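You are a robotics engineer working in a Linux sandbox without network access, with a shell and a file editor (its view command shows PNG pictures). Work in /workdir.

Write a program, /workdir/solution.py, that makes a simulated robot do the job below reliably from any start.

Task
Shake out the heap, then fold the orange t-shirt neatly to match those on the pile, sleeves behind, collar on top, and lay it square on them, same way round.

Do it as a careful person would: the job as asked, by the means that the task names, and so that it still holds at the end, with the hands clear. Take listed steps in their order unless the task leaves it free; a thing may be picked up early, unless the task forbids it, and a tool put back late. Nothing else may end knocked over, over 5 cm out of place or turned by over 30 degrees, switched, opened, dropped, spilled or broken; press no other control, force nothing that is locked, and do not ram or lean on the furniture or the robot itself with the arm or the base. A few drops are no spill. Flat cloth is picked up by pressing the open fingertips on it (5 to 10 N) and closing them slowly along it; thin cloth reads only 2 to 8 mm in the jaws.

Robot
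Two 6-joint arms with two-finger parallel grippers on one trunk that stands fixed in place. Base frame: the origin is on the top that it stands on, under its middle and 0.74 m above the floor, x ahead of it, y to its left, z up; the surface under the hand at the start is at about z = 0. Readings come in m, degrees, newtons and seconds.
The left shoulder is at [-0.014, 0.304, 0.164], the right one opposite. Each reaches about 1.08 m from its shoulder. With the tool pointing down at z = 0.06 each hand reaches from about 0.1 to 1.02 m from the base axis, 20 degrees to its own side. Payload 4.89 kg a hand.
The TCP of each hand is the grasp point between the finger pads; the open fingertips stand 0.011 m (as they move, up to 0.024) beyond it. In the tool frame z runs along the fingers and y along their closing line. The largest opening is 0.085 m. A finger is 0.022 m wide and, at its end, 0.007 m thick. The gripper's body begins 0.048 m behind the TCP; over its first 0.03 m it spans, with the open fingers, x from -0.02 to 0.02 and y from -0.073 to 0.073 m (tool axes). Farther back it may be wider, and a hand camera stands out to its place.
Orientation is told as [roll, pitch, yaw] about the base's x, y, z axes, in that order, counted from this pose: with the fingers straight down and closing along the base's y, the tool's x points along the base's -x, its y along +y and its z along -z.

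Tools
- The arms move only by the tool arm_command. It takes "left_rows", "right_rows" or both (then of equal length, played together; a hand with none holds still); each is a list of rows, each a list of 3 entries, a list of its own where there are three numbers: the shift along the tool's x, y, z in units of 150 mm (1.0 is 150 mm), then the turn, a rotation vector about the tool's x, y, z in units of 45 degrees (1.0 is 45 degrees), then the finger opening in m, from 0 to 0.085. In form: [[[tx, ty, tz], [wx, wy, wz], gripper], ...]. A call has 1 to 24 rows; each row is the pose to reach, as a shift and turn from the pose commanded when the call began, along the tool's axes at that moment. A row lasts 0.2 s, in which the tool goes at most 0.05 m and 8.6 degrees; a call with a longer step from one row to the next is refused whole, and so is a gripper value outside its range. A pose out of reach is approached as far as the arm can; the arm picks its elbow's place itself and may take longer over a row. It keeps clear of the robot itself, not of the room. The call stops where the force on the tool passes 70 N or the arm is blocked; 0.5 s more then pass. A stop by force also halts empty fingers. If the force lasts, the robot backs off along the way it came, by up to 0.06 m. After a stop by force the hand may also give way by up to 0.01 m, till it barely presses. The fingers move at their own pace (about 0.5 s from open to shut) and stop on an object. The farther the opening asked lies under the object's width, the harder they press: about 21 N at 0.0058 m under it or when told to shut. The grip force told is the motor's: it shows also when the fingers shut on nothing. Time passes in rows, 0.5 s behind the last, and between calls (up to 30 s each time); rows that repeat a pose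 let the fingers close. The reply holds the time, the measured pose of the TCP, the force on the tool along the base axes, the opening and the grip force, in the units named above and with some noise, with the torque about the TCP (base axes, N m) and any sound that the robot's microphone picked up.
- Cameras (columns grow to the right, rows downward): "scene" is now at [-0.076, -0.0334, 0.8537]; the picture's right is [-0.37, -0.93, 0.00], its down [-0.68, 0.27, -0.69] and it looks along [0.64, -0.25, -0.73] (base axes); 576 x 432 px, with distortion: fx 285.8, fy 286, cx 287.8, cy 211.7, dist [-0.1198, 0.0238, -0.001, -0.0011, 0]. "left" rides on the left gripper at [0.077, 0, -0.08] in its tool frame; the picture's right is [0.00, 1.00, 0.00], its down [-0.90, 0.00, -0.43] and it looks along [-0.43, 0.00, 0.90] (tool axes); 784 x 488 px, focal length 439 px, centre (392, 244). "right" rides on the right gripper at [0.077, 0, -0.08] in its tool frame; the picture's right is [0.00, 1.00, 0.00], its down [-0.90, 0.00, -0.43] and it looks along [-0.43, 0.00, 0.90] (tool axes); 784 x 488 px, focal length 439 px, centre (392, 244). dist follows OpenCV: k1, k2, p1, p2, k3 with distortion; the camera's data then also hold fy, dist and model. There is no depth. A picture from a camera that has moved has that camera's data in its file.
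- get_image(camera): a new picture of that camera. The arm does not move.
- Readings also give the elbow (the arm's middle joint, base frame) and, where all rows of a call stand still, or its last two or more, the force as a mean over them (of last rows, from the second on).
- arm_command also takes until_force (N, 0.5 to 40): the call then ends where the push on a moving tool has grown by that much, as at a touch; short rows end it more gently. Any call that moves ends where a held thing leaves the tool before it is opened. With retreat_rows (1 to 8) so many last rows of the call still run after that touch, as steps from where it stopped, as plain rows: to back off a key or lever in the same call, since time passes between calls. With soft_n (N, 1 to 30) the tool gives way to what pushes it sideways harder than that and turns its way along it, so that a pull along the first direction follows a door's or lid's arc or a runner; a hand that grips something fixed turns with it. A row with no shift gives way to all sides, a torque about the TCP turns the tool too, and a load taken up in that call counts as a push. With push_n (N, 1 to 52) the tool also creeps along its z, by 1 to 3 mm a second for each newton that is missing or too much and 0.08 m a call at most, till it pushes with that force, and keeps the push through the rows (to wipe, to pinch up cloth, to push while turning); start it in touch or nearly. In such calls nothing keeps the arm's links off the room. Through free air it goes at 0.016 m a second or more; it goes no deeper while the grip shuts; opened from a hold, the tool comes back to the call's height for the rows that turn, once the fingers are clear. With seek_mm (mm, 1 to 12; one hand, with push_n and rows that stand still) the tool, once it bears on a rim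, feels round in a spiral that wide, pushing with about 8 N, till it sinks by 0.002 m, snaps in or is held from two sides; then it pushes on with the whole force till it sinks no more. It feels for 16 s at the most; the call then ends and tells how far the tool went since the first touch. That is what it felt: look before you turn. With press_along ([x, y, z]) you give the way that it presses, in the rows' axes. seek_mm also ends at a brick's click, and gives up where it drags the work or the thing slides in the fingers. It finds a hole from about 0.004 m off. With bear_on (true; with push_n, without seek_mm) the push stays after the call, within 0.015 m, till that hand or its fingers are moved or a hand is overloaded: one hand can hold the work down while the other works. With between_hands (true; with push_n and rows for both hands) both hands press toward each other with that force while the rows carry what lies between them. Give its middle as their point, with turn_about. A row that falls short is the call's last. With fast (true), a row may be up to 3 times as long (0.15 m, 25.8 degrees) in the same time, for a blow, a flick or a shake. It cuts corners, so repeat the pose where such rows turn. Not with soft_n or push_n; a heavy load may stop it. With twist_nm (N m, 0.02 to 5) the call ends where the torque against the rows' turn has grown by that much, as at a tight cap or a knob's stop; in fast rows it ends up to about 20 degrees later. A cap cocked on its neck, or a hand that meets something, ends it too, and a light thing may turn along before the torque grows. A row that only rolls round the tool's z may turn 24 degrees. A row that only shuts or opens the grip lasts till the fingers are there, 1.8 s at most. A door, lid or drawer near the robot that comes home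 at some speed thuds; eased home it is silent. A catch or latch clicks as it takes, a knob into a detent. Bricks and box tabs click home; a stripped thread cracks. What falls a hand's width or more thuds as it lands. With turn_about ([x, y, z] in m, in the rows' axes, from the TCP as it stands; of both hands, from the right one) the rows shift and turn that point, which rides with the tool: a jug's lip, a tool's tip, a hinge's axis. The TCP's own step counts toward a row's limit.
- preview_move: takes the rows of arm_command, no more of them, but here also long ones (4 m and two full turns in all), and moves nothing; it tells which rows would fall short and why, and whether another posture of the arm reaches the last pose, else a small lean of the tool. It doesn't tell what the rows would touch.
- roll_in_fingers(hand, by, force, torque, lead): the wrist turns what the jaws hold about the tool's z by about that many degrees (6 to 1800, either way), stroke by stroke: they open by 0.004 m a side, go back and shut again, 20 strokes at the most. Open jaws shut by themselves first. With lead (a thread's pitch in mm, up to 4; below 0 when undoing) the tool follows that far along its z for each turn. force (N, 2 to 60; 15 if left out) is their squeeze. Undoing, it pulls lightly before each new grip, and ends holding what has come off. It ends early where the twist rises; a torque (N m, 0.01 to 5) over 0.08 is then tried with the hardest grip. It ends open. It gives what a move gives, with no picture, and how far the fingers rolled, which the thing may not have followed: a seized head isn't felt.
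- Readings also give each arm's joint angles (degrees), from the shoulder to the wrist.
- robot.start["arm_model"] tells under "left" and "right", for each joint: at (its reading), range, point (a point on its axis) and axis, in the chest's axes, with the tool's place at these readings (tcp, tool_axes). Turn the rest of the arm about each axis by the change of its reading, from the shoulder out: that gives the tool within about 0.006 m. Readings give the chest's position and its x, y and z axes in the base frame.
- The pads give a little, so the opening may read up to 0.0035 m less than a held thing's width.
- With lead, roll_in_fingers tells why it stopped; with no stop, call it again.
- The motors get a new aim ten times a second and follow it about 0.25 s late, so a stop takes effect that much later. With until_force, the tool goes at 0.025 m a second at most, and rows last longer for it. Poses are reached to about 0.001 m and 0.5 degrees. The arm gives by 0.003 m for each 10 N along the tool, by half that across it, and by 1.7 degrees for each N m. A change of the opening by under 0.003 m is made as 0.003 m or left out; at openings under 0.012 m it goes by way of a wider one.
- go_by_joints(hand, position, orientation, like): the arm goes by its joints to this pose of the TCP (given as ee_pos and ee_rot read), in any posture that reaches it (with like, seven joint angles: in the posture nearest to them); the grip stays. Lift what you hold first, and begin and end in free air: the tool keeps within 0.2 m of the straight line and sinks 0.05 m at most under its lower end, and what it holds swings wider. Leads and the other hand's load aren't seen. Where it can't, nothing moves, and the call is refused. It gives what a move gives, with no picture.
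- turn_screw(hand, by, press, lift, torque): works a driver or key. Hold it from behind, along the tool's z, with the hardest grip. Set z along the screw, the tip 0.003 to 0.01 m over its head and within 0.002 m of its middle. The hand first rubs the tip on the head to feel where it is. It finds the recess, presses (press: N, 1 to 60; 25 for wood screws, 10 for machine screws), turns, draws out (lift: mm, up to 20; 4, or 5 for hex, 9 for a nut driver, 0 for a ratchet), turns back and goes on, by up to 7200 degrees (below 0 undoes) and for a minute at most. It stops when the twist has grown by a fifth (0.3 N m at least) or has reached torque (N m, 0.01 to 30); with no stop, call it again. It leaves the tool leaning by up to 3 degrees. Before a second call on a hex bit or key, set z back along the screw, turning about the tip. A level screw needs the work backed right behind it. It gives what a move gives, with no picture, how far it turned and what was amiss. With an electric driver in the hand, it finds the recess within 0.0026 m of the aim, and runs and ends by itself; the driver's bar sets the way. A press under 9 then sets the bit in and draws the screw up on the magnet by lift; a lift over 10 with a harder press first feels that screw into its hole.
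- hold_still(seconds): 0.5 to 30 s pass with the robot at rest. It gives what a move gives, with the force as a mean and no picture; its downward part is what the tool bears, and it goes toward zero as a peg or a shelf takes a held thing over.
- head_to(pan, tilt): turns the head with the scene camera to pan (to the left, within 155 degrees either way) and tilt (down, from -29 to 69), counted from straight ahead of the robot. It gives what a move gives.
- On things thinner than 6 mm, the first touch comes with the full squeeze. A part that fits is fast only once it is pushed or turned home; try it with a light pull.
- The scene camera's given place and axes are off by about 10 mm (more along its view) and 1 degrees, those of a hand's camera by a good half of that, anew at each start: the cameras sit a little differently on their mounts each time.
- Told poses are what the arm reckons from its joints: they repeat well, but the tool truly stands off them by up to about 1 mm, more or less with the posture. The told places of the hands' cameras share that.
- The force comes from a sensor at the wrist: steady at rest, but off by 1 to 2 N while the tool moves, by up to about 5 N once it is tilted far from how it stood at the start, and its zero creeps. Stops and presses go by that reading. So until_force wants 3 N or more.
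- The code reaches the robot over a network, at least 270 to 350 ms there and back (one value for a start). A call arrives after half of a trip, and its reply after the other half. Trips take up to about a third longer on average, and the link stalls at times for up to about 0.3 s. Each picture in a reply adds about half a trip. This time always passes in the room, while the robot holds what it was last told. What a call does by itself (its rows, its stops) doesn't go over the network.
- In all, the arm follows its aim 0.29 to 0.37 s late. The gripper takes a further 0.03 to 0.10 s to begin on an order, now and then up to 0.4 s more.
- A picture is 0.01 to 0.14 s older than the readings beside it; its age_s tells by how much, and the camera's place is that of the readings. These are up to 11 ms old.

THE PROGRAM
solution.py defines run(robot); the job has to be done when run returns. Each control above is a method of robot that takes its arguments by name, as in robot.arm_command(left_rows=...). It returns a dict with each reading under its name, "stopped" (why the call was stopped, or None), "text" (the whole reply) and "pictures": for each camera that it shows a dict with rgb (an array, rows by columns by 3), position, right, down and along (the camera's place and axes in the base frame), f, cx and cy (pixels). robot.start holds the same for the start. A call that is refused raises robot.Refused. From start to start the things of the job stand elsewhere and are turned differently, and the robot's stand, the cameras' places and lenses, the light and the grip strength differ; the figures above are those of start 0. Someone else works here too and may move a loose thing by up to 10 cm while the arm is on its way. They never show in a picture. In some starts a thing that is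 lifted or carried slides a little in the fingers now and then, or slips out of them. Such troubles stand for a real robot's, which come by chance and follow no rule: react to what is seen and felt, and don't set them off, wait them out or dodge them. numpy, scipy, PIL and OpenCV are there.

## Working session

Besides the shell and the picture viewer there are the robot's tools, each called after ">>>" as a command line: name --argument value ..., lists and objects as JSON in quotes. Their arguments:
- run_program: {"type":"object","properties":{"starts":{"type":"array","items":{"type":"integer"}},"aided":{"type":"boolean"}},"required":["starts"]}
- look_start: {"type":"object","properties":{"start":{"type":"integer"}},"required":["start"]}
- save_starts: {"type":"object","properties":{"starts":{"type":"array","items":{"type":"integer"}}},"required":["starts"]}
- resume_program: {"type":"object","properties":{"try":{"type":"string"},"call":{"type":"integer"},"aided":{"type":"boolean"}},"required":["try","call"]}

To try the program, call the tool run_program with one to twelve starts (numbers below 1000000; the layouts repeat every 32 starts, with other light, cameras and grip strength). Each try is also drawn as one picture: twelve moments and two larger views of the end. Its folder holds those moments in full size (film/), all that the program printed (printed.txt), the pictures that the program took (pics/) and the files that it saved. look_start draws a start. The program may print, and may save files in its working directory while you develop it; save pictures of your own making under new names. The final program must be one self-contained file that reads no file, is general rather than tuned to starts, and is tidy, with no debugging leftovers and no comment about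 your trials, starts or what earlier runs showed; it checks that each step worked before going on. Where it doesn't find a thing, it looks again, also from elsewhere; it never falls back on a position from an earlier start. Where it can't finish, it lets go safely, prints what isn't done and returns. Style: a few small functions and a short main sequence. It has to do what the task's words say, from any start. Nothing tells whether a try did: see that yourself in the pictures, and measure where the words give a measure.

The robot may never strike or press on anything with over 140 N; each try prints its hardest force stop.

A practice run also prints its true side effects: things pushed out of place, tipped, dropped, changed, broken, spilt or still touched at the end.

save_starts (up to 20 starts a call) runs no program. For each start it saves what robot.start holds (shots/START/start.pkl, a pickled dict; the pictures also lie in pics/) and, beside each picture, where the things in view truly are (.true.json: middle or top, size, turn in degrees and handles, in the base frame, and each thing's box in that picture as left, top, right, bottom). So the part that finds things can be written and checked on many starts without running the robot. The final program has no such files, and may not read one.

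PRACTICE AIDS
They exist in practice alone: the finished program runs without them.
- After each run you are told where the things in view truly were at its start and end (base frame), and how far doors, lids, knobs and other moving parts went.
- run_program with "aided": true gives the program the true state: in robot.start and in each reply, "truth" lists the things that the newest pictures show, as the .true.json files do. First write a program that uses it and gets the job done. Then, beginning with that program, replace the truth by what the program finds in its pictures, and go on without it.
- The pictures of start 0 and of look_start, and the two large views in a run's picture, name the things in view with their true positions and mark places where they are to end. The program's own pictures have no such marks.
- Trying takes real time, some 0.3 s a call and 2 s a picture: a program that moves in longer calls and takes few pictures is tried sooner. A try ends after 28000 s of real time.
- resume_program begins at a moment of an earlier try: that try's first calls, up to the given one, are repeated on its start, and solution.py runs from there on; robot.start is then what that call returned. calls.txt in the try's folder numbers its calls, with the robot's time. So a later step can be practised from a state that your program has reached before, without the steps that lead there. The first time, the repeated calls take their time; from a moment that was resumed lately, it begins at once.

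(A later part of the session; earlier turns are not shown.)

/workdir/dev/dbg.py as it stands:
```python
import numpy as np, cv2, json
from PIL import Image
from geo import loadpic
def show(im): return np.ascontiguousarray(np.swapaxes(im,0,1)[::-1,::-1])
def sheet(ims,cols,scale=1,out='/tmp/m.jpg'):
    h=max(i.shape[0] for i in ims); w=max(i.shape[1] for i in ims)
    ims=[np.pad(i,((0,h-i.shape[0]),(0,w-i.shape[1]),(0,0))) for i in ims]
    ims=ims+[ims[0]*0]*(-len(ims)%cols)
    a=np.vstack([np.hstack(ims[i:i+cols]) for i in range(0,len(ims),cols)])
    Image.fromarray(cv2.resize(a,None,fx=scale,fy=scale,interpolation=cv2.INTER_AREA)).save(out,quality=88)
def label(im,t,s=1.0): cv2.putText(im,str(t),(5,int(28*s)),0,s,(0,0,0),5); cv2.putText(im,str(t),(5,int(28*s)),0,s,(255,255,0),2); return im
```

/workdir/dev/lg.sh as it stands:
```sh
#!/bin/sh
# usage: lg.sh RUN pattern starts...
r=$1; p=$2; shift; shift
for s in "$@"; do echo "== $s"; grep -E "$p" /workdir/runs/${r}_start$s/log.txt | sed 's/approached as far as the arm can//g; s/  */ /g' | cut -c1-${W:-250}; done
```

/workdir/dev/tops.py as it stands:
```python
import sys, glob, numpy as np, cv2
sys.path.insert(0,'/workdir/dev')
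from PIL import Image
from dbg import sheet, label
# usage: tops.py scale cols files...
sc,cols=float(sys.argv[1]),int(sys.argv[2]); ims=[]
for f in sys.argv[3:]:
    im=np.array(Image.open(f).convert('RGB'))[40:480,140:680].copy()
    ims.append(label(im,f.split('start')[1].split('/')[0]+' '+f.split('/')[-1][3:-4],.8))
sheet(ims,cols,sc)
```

View /tmp/a.jpg

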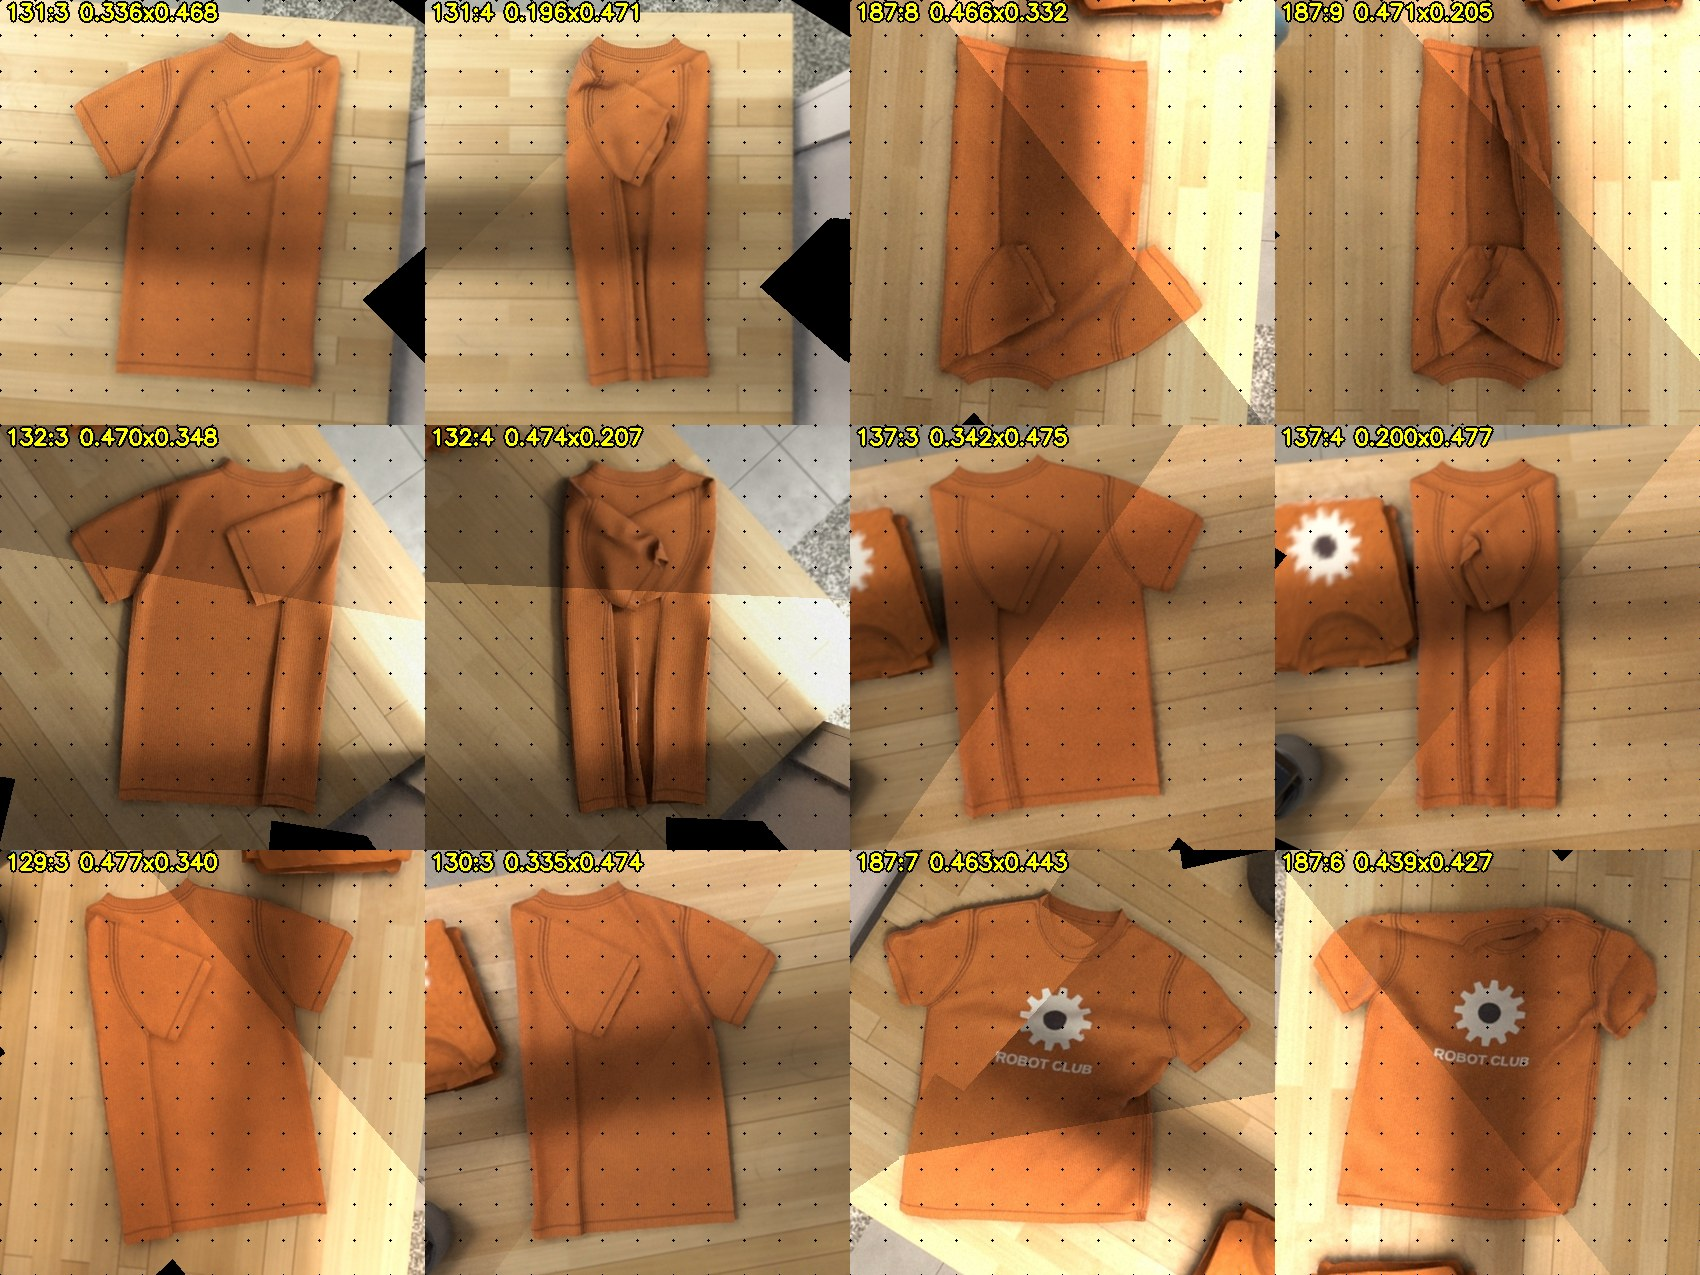

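View /tmp/m.jpg

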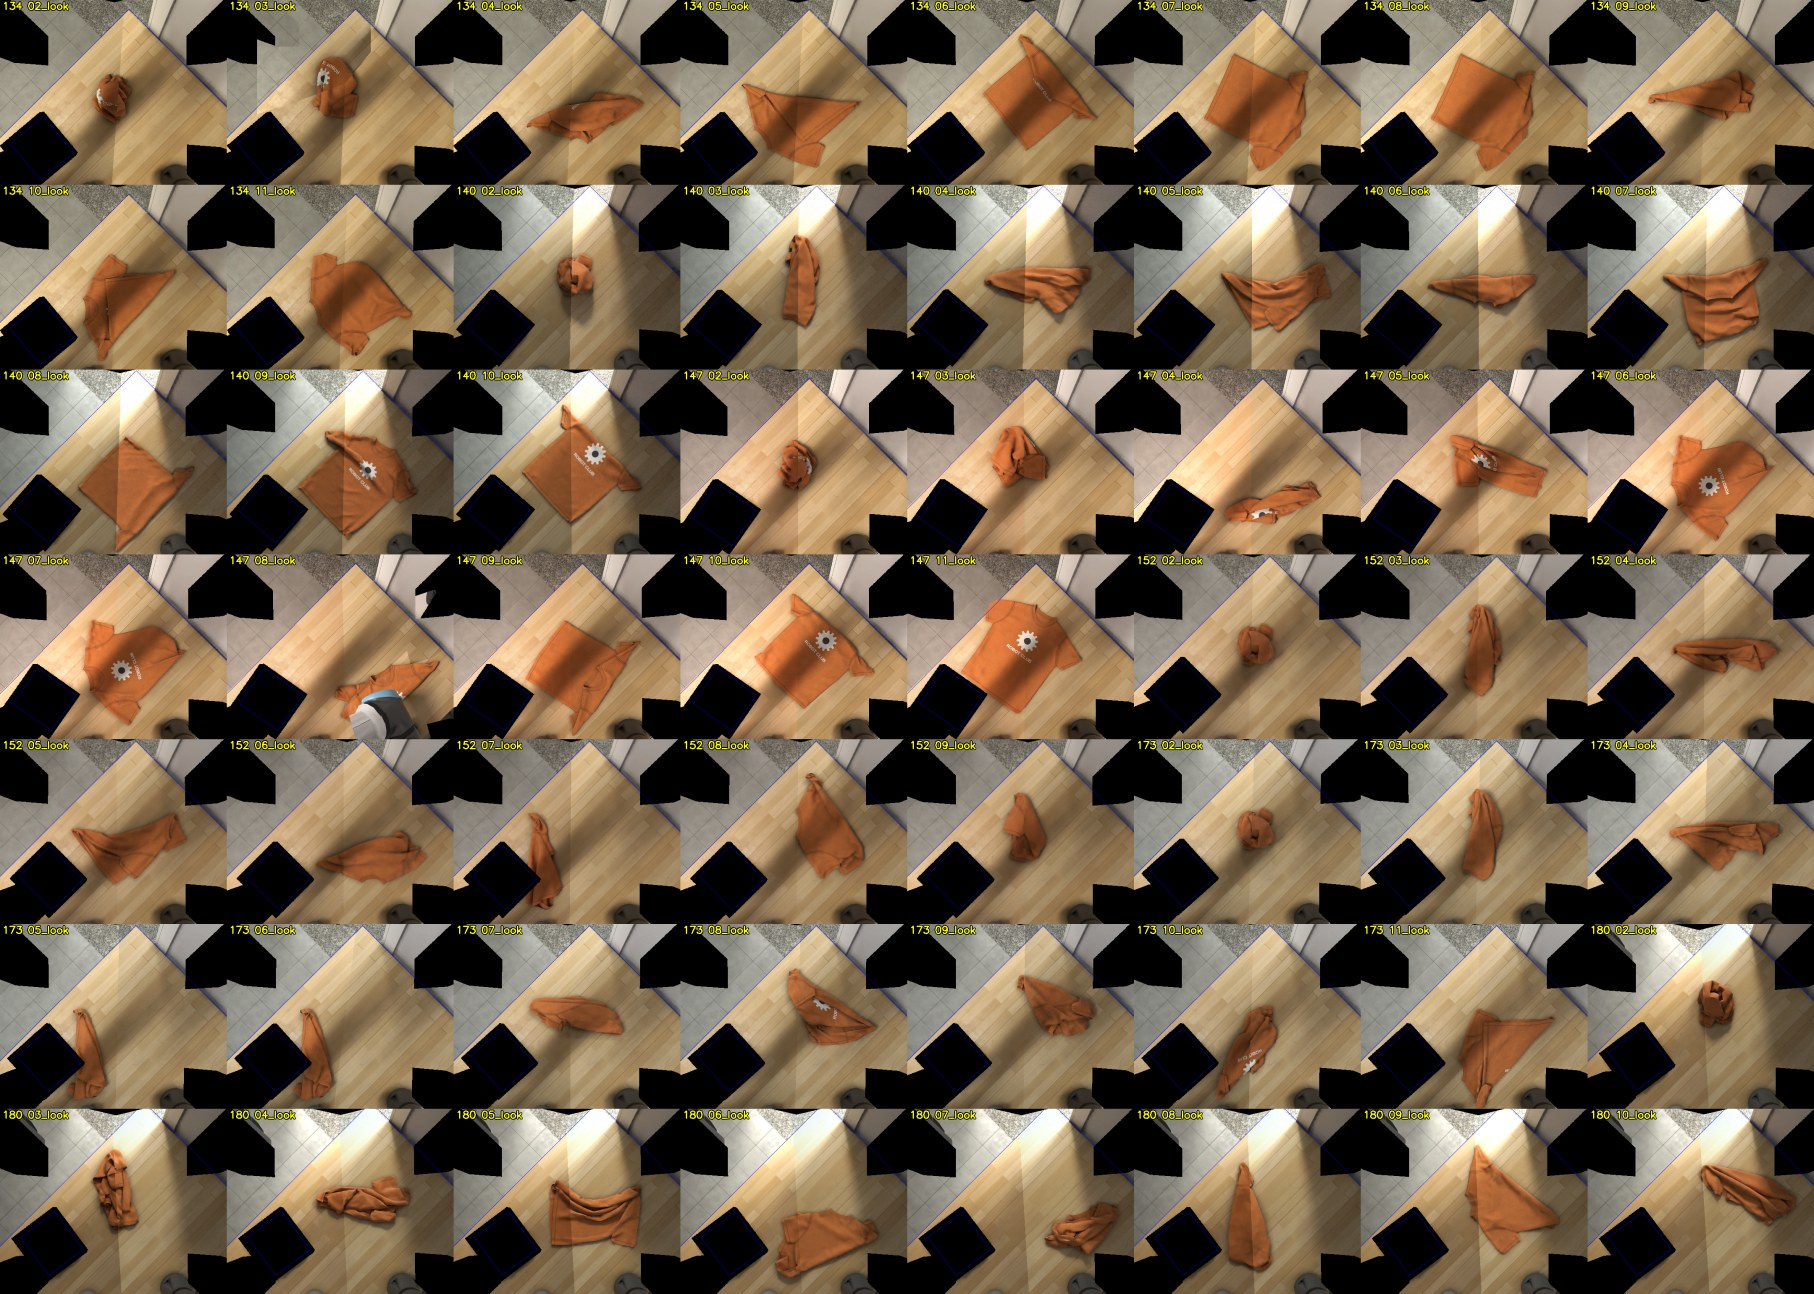

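```bash
cd /workdir; W=150 sh dev/lg.sh 011 '>>|!!|shut|call:|side|time cap|picture.*look' 134 140 147 152 173 180
```

```text
== 134
[ 67 29 #14] picture 2 look 2
[ 67 29 #14] side 7.95
[ 67 29 #14] >> dangle
[ 355 73 #30] picture 3 look 3
[ 355 73 #30] side 5.3
[ 355 73 #30] >> dangle
[ 444 88 #34] shut 10 r 1deg w0.0045
[ 638 110 #42] picture 4 look 2
[ 638 110 #42] side 3.63
[ 638 110 #42] >> spread_by_ends
[ 742 134 #48] shut 10 l 1deg w0.0036 r 7deg w0.0039
[ 993 162 #59] picture 5 look 2
[ 993 162 #59] side 1.07
[ 993 162 #59] >> spread_by_sleeves
[ 1083 182 #64] shut 10 l 0deg w0.0039 r 21deg w0.0039
[ 1153 188 #66] call: stopped in row 1 (right hand): the force on the tool changed by as much as was asked; the commanded pose now lies on the row's l
[ 1290 206 #74] picture 6 look 2
[ 1290 206 #74] side 0.66
[ 1290 206 #74] >> spread_by_side
[ 1340 222 #79] shut 10 l 0deg w0.0027 r 2deg w0.0039
[ 1452 230 #81] call: stopped in row 1 (left hand): the force on the tool changed by as much as was asked; the commanded pose now lies on the row's li
[ 1619 251 #90] picture 7 look 2
[ 1619 251 #90] side 0.92
[ 1619 251 #90] >> spread_by_sleeves
[ 1624 251 #90] !! plan the arms cannot make that move
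[ 1624 251 #90] !! spread_by_sleeves the arms cannot make that move
[ 1635 258 #93] picture 8 look 2
[ 1635 258 #93] side 0.91
[ 1635 258 #93] >> dangle
[ 1698 273 #97] shut 10 r 28deg w0.0039
[ 1887 295 #105] picture 9 look 2
[ 1887 295 #105] side 1.48
[ 1887 295 #105] >> spread_by_sleeves
[ 1999 316 #111] shut 10 l 0deg w0.0036 r 7deg w0.0036
[ 2248 341 #121] picture 10 look 2
[ 2248 341 #121] side 2.22
[ 2248 341 #121] >> spread_by_side
[ 2305 360 #127] shut 10 l 0deg w0.0027 r 7deg w0.0036
[ 2405 368 #129] call: stopped in row 1 (left hand): the force on the tool changed by as much as was asked; the commanded pose now lies on the row's l
[ 2562 388 #138] picture 11 look 2
[ 2562 388 #138] side 2.05
[ 2562 388 #138] time cap
== 140
[ 67 31 #15] picture 2 look 2
[ 67 31 #15] side 8.38
[ 67 31 #15] >> dangle
[ 391 72 #29] picture 3 look 2
[ 391 72 #29] side 3.22
[ 391 72 #29] >> dangle
[ 435 85 #33] shut 10 r 0deg w0.0044
[ 606 106 #41] picture 4 look 2
[ 606 106 #41] side 2.84
[ 606 106 #41] >> spread_by_ends
[ 657 126 #47] shut 10 l 1deg w0.004 r 2deg w0.004
[ 755 133 #49] call: stopped in row 1 (left hand): the force on the tool changed by as much as was asked; the commanded pose now lies on the row's lin
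[ 949 154 #58] picture 5 look 2
[ 949 154 #58] side 2.65
[ 949 154 #58] >> dangle
[ 1026 169 #62] shut 10 r 18deg w0.0035
[ 1191 191 #70] picture 6 look 2
[ 1191 191 #70] side 3.15
[ 1191 191 #70] >> spread_by_ends
[ 1269 211 #76] shut 10 l 0deg w0.0035 r 1deg w0.0044
[ 1391 217 #78] call: stopped in row 1 (left hand): the force on the tool changed by as much as was asked; the commanded pose now lies on the row's li
[ 1580 238 #87] picture 7 look 2
[ 1580 238 #87] side 1.49
[ 1580 238 #87] >> spread_by_sleeves
[ 1629 256 #93] shut 10 l 0deg w0.004 r 8deg w0.004
[ 1718 263 #95] call: stopped in row 1 (left hand): the force on the tool changed by as much as was asked; the commanded pose now lies on the row's li
[ 1876 282 #103] picture 8 look 2
[ 1876 282 #103] side 0.83
[ 1876 282 #103] >> spread_by_side
[ 1937 301 #109] shut 10 l 0deg w0.0033 r 2deg w0.0044
[ 2208 331 #120] picture 9 look 2
[ 2208 331 #120] side 0.8
[ 2208 331 #120] >> spread_by_sleeves
[ 2312 352 #125] shut 10 l 1deg w0.0044 r 16deg w0.0033
[ 2429 360 #127] call: stopped in row 1 (left hand): the force on the tool changed by as much as was asked; the commanded pose now lies on the row's l
[ 2574 378 #135] picture 10 look 2
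[ 2574 378 #135] side 0.85
[ 2574 378 #135] time cap
== 147
[ 66 28 #14] picture 2 look 2
[ 66 28 #14] side 7.89
[ 66 28 #14] >> dangle
[ 397 68 #28] picture 3 look 2
[ 397 68 #28] side 5.06
[ 397 68 #28] >> dangle
[ 439 81 #32] shut 10 r 1deg w0.0039
[ 684 103 #40] picture 4 look 2
[ 684 103 #40] side 3.99
[ 684 103 #40] >> spread_by_ends
[ 748 123 #46] shut 10 l 1deg w0.008 r 20deg w0.0028
[ 863 130 #48] call: stopped in row 1 (right hand): the force on the tool changed by as much as was asked; the commanded pose now lies on the row's li
[ 1039 149 #57] picture 5 look 2
[ 1039 149 #57] side 1.52
[ 1039 149 #57] >> spread_by_sleeves
[ 1089 168 #63] shut 10 l 0deg w0.0021 r 6deg w0.0048
[ 1169 176 #65] call: stopped in row 2 (right hand): the force on the tool changed by as much as was asked; the commanded pose now lies on the row's l
[ 1292 194 #73] picture 6 look 2
[ 1292 194 #73] side 2.15
[ 1292 194 #73] >> spread_by_side
[ 1297 194 #73] !! plan the arms cannot make that move
[ 1297 194 #73] !! spread_by_side the arms cannot make that move
[ 1309 202 #76] picture 7 look 2
[ 1309 202 #76] side 2.16
[ 1309 202 #76] >> dangle
[ 1346 214 #80] shut 10 r 0deg w0.0028
[ 1539 244 #92] picture 8 look 4
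[ 1539 244 #92] side 3.82
[ 1539 244 #92] >> spread_by_ends
[ 1587 258 #97] shut 10 l 1deg w0.0037 r 13deg w0.0032
[ 1682 267 #99] call: stopped in row 1 (right hand): the force on the tool changed by as much as was asked; the commanded pose now lies on the row's l
[ 1853 289 #106] call: model -0.020 k54 l[0.348 0.267 0.377][33. -4. -2.] F[ 0. -0. 0.] w0.0851 r[ 0.491 -0.452 0.139][-35. -21. 6.] F[ 0. 1. -1.] w0.
[ 1868 296 #110] picture 9 look 2
[ 1868 296 #110] side 1.04
[ 1868 296 #110] >> spread_by_sleeves
[ 1920 315 #115] shut 10 l 0deg w0.0039 r 10deg w0.0037
[ 2042 324 #118] call: stopped in row 1 (right hand): the force on the tool changed by as much as was asked; the commanded pose now lies on the row's 
[ 2196 345 #127] picture 10 look 2
[ 2196 345 #127] side 0.96
[ 2196 345 #127] >> spread_by_side
[ 2247 361 #132] shut 10 l 4deg w0.0032 r 3deg w0.0023
[ 2480 388 #142] picture 11 look 2
[ 2480 388 #142] side 0.71
[ 2480 388 #142] time cap
== 152
[ 67 29 #14] picture 2 look 2
[ 67 29 #14] side 8.33
[ 67 29 #14] >> dangle
[ 413 71 #28] picture 3 look 2
[ 413 71 #28] side 4.47
[ 413 71 #28] >> dangle
[ 459 84 #32] shut 10 r 1deg w0.0047
[ 629 105 #40] picture 4 look 2
[ 629 105 #40] side 4.55
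[ 629 105 #40] >> spread_by_ends
[ 741 129 #46] shut 10 l 0deg w0.004 r 1deg w0.0043
[ 860 136 #48] call: stopped in row 1 (left hand): the force on the tool changed by as much as was asked; the commanded pose now lies on the row's lin
[ 1104 157 #57] picture 5 look 2
[ 1104 157 #57] side 2.5
[ 1104 157 #57] >> dangle
[ 1185 173 #61] shut 10 r 6deg w0.0043
[ 1374 196 #69] picture 6 look 2
[ 1374 196 #69] side 2.7
[ 1374 196 #69] >> spread_by_ends
[ 1469 218 #75] shut 10 l 1deg w0.004 r 2deg w0.0043
[ 1536 222 #76] call: stopped in row 18 (right hand): the held thing left the tool; the commanded pose is now the measured one model 0.012 k42 l[0.119
[ 1726 246 #86] picture 7 look 2
[ 1726 246 #86] side 1.8
[ 1726 246 #86] >> spread_by_sleeves
[ 1871 264 #91] shut 10 l 0deg w0.0047 r 0deg w0.0032
[ 1963 271 #93] call: stopped in row 1 (right hand): the force on the tool changed by as much as was asked; the commanded pose now lies on the row's l
[ 2152 288 #101] picture 8 look 2
[ 2152 288 #101] side 4.0
[ 2152 288 #101] >> dangle
[ 2246 307 #106] shut 10 r 1deg w0.0065
[ 2484 332 #115] picture 9 look 2
[ 2484 332 #115] side 5.11
[ 2484 332 #115] time cap
== 173
[ 61 29 #14] picture 2 look 2
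[ 61 29 #14] side 8.42
[ 61 29 #14] >> dangle
[ 395 70 #28] picture 3 look 2
[ 395 70 #28] side 2.66
[ 395 70 #28] >> dangle
[ 483 86 #32] shut 10 r 0deg w0.0043
[ 655 107 #40] picture 4 look 2
[ 655 107 #40] side 3.3
[ 655 107 #40] >> spread_by_ends
[ 762 131 #46] shut 10 l 1deg w0.0041 r 3deg w0.0043
[ 864 136 #47] call: stopped in row 18 (right hand): the held thing left the tool; the commanded pose is now the measured one model 0.012 k51 l[ 0.064
[ 878 137 #48] call: stopped in row 1 (right hand): the held thing left the tool; the commanded pose is now the measured one model 0.023 k1 l[0.063 0.
[ 1033 158 #57] picture 5 look 2
[ 1033 158 #57] side 0.64
[ 1033 158 #57] >> spread_by_sleeves
[ 1056 170 #61] call: stopped in row 3 (right hand): the force on the tool passed its limit at 70 N (the readings are from after the stop); the comman
[ 1056 170 #61] !! pinch a hand met something
[ 1056 170 #61] !! spread_by_sleeves a hand met something
[ 1083 175 #64] picture 6 look 2
[ 1083 175 #64] side 0.78
[ 1083 175 #64] >> dangle
[ 1192 191 #68] shut 10 r 7deg w0.0053
[ 1412 214 #77] picture 7 look 2
[ 1412 214 #77] side 3.93
[ 1412 214 #77] >> spread_by_ends
[ 1513 233 #82] shut 10 l 0deg w0.0067 r 1deg w0.0036
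[ 1591 241 #84] call: stopped in row 2 (right hand): the force on the tool changed by as much as was asked; the commanded pose now lies on the row's l
[ 1739 259 #92] picture 8 look 2
[ 1739 259 #92] side 3.36
[ 1739 259 #92] >> dangle
[ 1829 273 #96] shut 10 r 0deg w0.0041
[ 2004 294 #104] picture 9 look 2
[ 2004 294 #104] side 4.33
[ 2004 294 #104] >> dangle
[ 2059 308 #108] shut 10 r 0deg w0.0041
[ 2270 330 #116] picture 10 look 2
[ 2270 330 #116] side 4.24
[ 2270 330 #116] >> spread_by_ends
[ 2322 346 #121] shut 10 l 9deg w0.0041 r 1deg w0.0036
[ 2415 354 #123] call: stopped in row 2 (left hand): the force on the tool changed by as much as was asked; the commanded pose now lies on the row's l
[ 2579 382 #134] picture 11 look 2
[ 2579 382 #134] side 1.36
[ 2579 382 #134] time cap
== 180
[ 57 31 #15] picture 2 look 2
[ 57 31 #15] side 7.81
[ 57 31 #15] >> dangle
[ 393 72 #29] picture 3 look 2
[ 393 72 #29] side 4.01
[ 393 72 #29] >> dangle
[ 494 88 #33] shut 10 r 0deg w0.0064
[ 690 111 #41] picture 4 look 2
[ 690 111 #41] side 2.95
[ 690 111 #41] >> spread_by_ends
[ 754 128 #46] shut 10 l 1deg w0.0055 r 1deg w0.0044
[ 869 134 #48] call: stopped in row 1 (left hand): the force on the tool changed by as much as was asked; the commanded pose now lies on the row's lin
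[ 1044 151 #56] picture 5 look 2
[ 1044 151 #56] side 1.56
[ 1044 151 #56] >> spread_by_sleeves
[ 1144 174 #62] shut 10 l 0deg w0.0044 r 0deg w0.0044
[ 1381 203 #73] picture 6 look 2
[ 1381 203 #73] side 4.51
[ 1381 203 #73] >> dangle
[ 1425 215 #77] shut 10 r 0deg w0.0044
[ 1621 238 #85] picture 7 look 2
[ 1621 238 #85] side 5.41
[ 1621 238 #85] >> dangle
[ 1658 253 #90] shut 10 r 14deg w0.0029
[ 1846 278 #99] picture 8 look 2
[ 1846 278 #99] side 3.52
[ 1846 278 #99] >> spread_by_ends
[ 1895 292 #104] shut 10 l 0deg w0.0035 r 14deg w0.004
[ 1978 299 #106] call: stopped in row 1 (right hand): the force on the tool changed by as much as was asked; the commanded pose now lies on the row's 
[ 2124 318 #114] picture 9 look 2
[ 2124 318 #114] side 2.81
[ 2124 318 #114] >> dangle
[ 2210 332 #118] shut 10 r 0deg w0.0035
[ 2386 353 #126] picture 10 look 2
[ 2386 353 #126] side 3.62
[ 2386 353 #126] time cap
```

```bash
cd /workdir; for s in 129 130 131 132 137 187; do echo == $s; awk '/>> fold_side/{p=1} />> fold_across/{p=0} p' runs/011_start$s/log.txt | grep -E 'match|aim|pinch|release|shut' | cut -c1-230; done; echo; grep -B6 -A3 'passed its limit' runs/011_start173/log.txt | cut -c1-500; for s in 137 152 173; do grep -B2 -A2 'left the tool' runs/011_start$s/log.txt | cut -c1-420; done
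```

```text
== 129
[  463  101 #36] match (0.983, [ 0.606 -0.414  2.619]) 
[  478  112 #40] aim [-0. -0.] [-0.004 -0.   ]
[  571  121 #42]   shut 10 l 0deg w0.0028 r 0deg w0.0032
[  571  121 #42] pinch  l[ 0.415 -0.01   0.001][-30.   0.   0.] F[-1.  1. 11.] w0.0028 r[ 0.672 -0.262  0.002][150.  -0.  -0.] F[-1. -2.  9.] w0.0032
[  623  126 #43] release l[ 0.286 -0.228  0.009][-30.   9. -22.] F[0. 1. 1.] w0.0028 r[ 0.618 -0.36   0.009][150. -18. -20.] F[-1. -1.  1.] w0.0032
== 130
[  580   98 #33] match (1.000, [ 0.159 -0.226  0.694]) 
[  590  106 #36] aim [ 0. -0.] [-0. -0.]
[  619  111 #38]   shut 10 l 0deg w0.0028 r 17deg w0.0024
[  619  111 #38] pinch  l[ 0.605 -0.186  0.001][40. -0. -0.] F[-2.  1. 10.] w0.0028 r[ 0.278 -0.344  0.003][40. 13. 11.] F[3. 2. 8.] w0.0024
[  672  115 #39] release l[0.443 0.01  0.009][ 39. -26.  31.] F[-0. -3.  3.] w0.0028 r[ 0.205 -0.256  0.012][ 40. -23.  36.] F[ 2. -1.  1.] w0.0024
== 131
[  515  101 #34] match (0.975, [ 0.388 -0.455  0.77 ]) 
[  525  109 #37] aim [-0. -0.] [-0. -0.]
[  548  114 #39]   shut 10 l 0deg w0.0027 r 15deg w0.0027
[  548  114 #39] pinch  l[ 0.475 -0.017  0.001][44. -0.  0.] F[-2.  1.  9.] w0.0027 r[ 0.283 -0.325  0.004][44. 10. 10.] F[1. 1. 9.] w0.0027
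[  587  118 #40] release l[ 0.651 -0.199  0.009][44.  6. -7.] F[-1.  0.  1.] w0.0027 r[ 0.363 -0.406  0.011][ 44.  28. -29.] F[ 2. -0. -1.] w0.0027
== 132
[  470   92 #35] match (0.924, [ 0.563 -0.456  1.639]) 
[  481  102 #39] aim [-0. -0.] [ 0.004 -0.   ]
[  507  106 #41]   shut 10 l 0deg w0.0033 r 1deg w0.0019
[  507  106 #41] pinch  l[ 0.285 -0.107  0.002][94. -0. -0.] F[-0.  2. 12.] w0.0033 r[ 0.399 -0.452  0.002][94.  0.  1.] F[ 1. -0.  9.] w0.0019
[  549  110 #42] release l[ 0.536 -0.088  0.009][94. 40.  3.] F[-0.  0.  2.] w0.0033 r[ 0.509 -0.444  0.011][94. 24. 11.] F[-0. -1. -0.] w0.0019
== 137
[  474  101 #38] match (1.000, [ 0.152 -0.275  0.703]) 
[  485  109 #41] aim [ 0. -0.] [-0. -0.]
[  510  114 #43]   shut 10 l 0deg w0.0028 r 23deg w0.0021
[  510  114 #43] pinch  l[ 0.598 -0.231  0.002][40. -0. -0.] F[-1.  1.  9.] w0.0028 r[ 0.271 -0.393  0.005][40. 17. 15.] F[ 2.  2. 12.] w0.0021
[  567  118 #44] release l[ 0.434 -0.038  0.01 ][ 40. -25.  30.] F[-1. -1.  2.] w0.0028 r[ 0.197 -0.306  0.011][ 41. -15.  46.] F[ 0. -2.  2.] w0.0021
== 187
[ 1789  297 #109] match (0.765, [ 0.233 -0.059 -0.742]) 
[ 1800  304 #112] aim [-0.     0.004] [ 0. -0.]
[ 1827  309 #114]   shut 10 l 0deg w0.0 r 0deg w0.0023
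[ 1878  314 #117]   shut 10 l 0deg w0.0026
[ 1878  314 #117] pinch  l[0.373 0.043 0.002][-43.  -0.  -0.] F[-1. -0. 10.] w0.0026 r[ 0.677 -0.12   0.001][-42.  -0.   0.] F[-2. -1.  9.] w0.0023
[ 1925  318 #118] release l[ 0.28  -0.031  0.011][-43. -27. -29.] F[-0.  1.  0.] w0.0026 r[ 0.503 -0.307  0.009][-43. -26. -29.] F[ 1. -1. -0.] w0.0023

[ 1033  158 #57] look Shape(area 0.045 c [0.267 0.003] emb None) 
[ 1033  158 #57] >> spread_by_sleeves
[ 1035  158 #57] choose ((6, 3), [0.083 0.037 0.515 0.037 0.037 0.037]) 
[ 1036  158 #57] choose ((6, 3), [0. 0. 0. 0. 0. 0.]) 
[ 1037  158 #57] plan (6, (19, 2, 6)) 
[ 1049  167 #60] aim [-0. -0.] [ 0.004 -0.   ]
[ 1056  170 #61]   call: stopped in row 3 (right hand): the force on the tool passed its limit at 70 N (the readings are from after the stop); the commanded pose is now the measured one model 0.010 k55 l[0.42  0.043 0.03 ][0. 0. 0.] F[ 0. -1. -0.] w0.0401 r[0.214 0.043 0.034][1. 1. 0.] F[-1. -1.  4.] w0.0403
[ 1056  170 #61] !! pinch a hand met something
[ 1056  170 #61] !! spread_by_sleeves a hand met something
[ 1083  175 #64] picture 6 look 2
[ 1563  268 #100]   shut 10 l 0deg w0.0038 r 0deg w0.0035
[ 1563  268 #100] pinch  l[ 0.219 -0.096  0.002][-12.  -0.   0.] F[-1. -1. 10.] w0.0038 r[ 0.719 -0.194  0.001][-11.   0.  -0.] F[ 1.  0. 11.] w0.0035
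[ 1656  274 #101]   call: stopped in row 24 (left hand): the held thing left the tool; the commanded pose is now the measured one model 0.006 k51 l[ 0.1   -0.036  0.428][-87.   4.  10.] F[-1. -0. -1.] w0.0 r[ 0.125 -0.537  0.425][-87.   3. -20.] F[ 1.  2. -2.] w0.0032
[ 1680  276 #102] stretch (13, 2, 6) l[ 0.099 -0.007  0.428][-87.   4.  10.] F[-1. -0. -1.] w0.0 r[ 0.126 -0.566  0.425][-87.   3. -20.] F[ 0.  1. -1.] w0.0032
[ 1788  285 #105] release l[0.548 0.004 0.014][-87.  21.   2.] F[-2.  0. -0.] w0.0 r[ 0.579 -0.557  0.015][-87.  14.  16.] F[-0. -1.  2.] w0.0032
--
[ 2116  355 #131]   shut 10 l 2deg w0.0035 r 1deg w0.0035
[ 2116  355 #131] pinch  l[ 0.154 -0.141  0.001][-33.  -2.   1.] F[-1.  3. 10.] w0.0035 r[ 0.577 -0.412  0.001][-33.   1.  -1.] F[2. 1. 9.] w0.0035
[ 2210  361 #132]   call: stopped in row 24 (left hand): the held thing left the tool; the commanded pose is now the measured one model 0.011 k42 l[ 0.206 -0.009  0.417][-109.    2.    3.] F[-1.  0.  0.] w0.0 r[ 0.04  -0.483  0.418][-109.   -6.  -30.] F[ 1.  0. -2.] w0.0028
[ 2241  364 #133] stretch (13, 2, 6) l[0.22  0.027 0.417][-109.    2.    3.] F[-0.  0. -0.] w0.0 r[ 0.027 -0.52   0.418][-110.   -6.  -29.] F[ 0.  1. -2.] w0.0028
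[ 2343  372 #136] release l[ 0.645 -0.09   0.012][-109.   19.   -6.] F[-2.  0. -1.] w0.0 r[ 0.455 -0.637  0.014][-109.   10.   10.] F[-1. -0.  1.] w0.0032
[ 1469  218 #75]   shut 10 l 1deg w0.004 r 2deg w0.0043
[ 1469  218 #75] pinch  l[ 0.327 -0.026  0.001][-86.  -0.   1.] F[-2.  0. 10.] w0.004 r[ 0.364 -0.519  0.001][-86.  -0.  -2.] F[ 2.  1. 10.] w0.0043
[ 1536  222 #76]   call: stopped in row 18 (right hand): the held thing left the tool; the commanded pose is now the measured one model 0.012 k42 l[0.119 0.014 0.418][-95.   2.   5.] F[-0.  1. -1.] w0.004 r[ 0.082 -0.476  0.42 ][-95.  13. -29.] F[-3.  0.  0.] w0.0
[ 1561  225 #77] stretch (13, 2, 6) l[0.123 0.058 0.418][-95.   2.   5.] F[ 0. -1. -0.] w0.004 r[ 0.078 -0.52   0.42 ][-95.  13. -29.] F[-3.  1. -1.] w0.0
[ 1669  234 #80] release l[0.549 0.047 0.012][-95.  20.  -1.] F[-0.  0. -0.] w0.004 r[ 0.503 -0.53   0.015][-95.  17.  13.] F[-0. -0. -1.] w0.0
[  762  131 #46]   shut 10 l 1deg w0.0041 r 3deg w0.0043
[  762  131 #46] pinch  l[0.47  0.015 0.002][-90.  -1.   1.] F[ 1. -1. 10.] w0.0041 r[ 0.469 -0.481  0.003][-91.  -0.   3.] F[ 1. -0. 11.] w0.0043
[  864  136 #47]   call: stopped in row 18 (right hand): the held thing left the tool; the commanded pose is now the measured one model 0.012 k51 l[ 0.064 -0.004  0.423][-82.   4.   9.] F[ 0. -1. -0.] w0.0041 r[ 0.137 -0.491  0.421][-82.   8. -21.] F[ 0. -1.  1.] w0.0
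[  878  137 #48]   call: stopped in row 1 (right hand): the held thing left the tool; the commanded pose is now the measured one model 0.023 k1 l[0.063 0.001 0.423][-82.   4.   9.] F[-0. -0. -1.] w0.0041 r[ 0.137 -0.495  0.421][-82.   8. -21.] F[0. 0. 1.] w0.0
[  878  137 #48] stretch (13, 2, 6) l[0.063 0.001 0.423][-82.   4.   9.] F[-0. -0. -1.] w0.0041 r[ 0.137 -0.495  0.421][-82.   8. -21.] F[0. 0. 1.] w0.0
[  980  146 #51] release l[0.494 0.05  0.013][-82.  20.   3.] F[0. 0. 2.] w0.0036 r[ 0.567 -0.424  0.015][-82.  10.  16.] F[-0.  1.  1.] w0.0
```

```bash
cd /workdir; python3 dev/tops.py 0.5 5 runs/011_start137/top*_look.png; tail -12 runs/011_start137/log.txt | cut -c1-400; head -30 runs/011_start137/calls.txt | cut -c1-200
```

```text
[ 2056  339 #126] plan (0, (19, 2, 6)) 
[ 2075  350 #129] aim [-0. -0.] [ 0. -0.]
[ 2116  355 #131]   shut 10 l 2deg w0.0035 r 1deg w0.0035
[ 2116  355 #131] pinch  l[ 0.154 -0.141  0.001][-33.  -2.   1.] F[-1.  3. 10.] w0.0035 r[ 0.577 -0.412  0.001][-33.   1.  -1.] F[2. 1. 9.] w0.0035
[ 2210  361 #132]   call: stopped in row 24 (left hand): the held thing left the tool; the commanded pose is now the measured one model 0.011 k42 l[ 0.206 -0.009  0.417][-109.    2.    3.] F[-1.  0.  0.] w0.0 r[ 0.04  -0.483  0.418][-109.   -6.  -30.] F[ 1.  0. -2.] w0.0028
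[ 2241  364 #133] stretch (13, 2, 6) l[0.22  0.027 0.417][-109.    2.    3.] F[-0.  0. -0.] w0.0 r[ 0.027 -0.52   0.418][-110.   -6.  -29.] F[ 0.  1. -2.] w0.0028
[ 2343  372 #136] release l[ 0.645 -0.09   0.012][-109.   19.   -6.] F[-2.  0. -1.] w0.0 r[ 0.455 -0.637  0.014][-109.   10.   10.] F[-1. -0.  1.] w0.0032
[ 2427  394 #146] picture 11 look 4
[ 2427  394 #146]   truth
[ 2427  394 #146] side 6.62
[ 2427  394 #146] time cap
[ 2427  394 #146] end
1 2.9 s arm_command
2 3.2 s get_image
3 3.7 s get_image
4 8.8 s arm_command
5 9.1 s get_image
6 9.7 s get_image
7 16.4 s arm_command
8 16.8 s get_image
9 17.2 s get_image
10 25.3 s arm_command
11 25.6 s get_image
12 28.8 s arm_command
13 29.1 s get_image
14 29.6 s get_image
15 36.5 s arm_command
16 39.8 s arm_command
17 40.1 s get_image
18 44.2 s arm_command
19 44.6 s get_image
20 63.3 s arm_command
21 64.8 s arm_command
22 65.1 s get_image
23 65.9 s get_image
24 67.8 s arm_command
25 69.5 s arm_command
26 71.6 s arm_command
27 72.9 s arm_command
28 75.2 s arm_command
29 80.9 s arm_command
30 82.1 s arm_command
```

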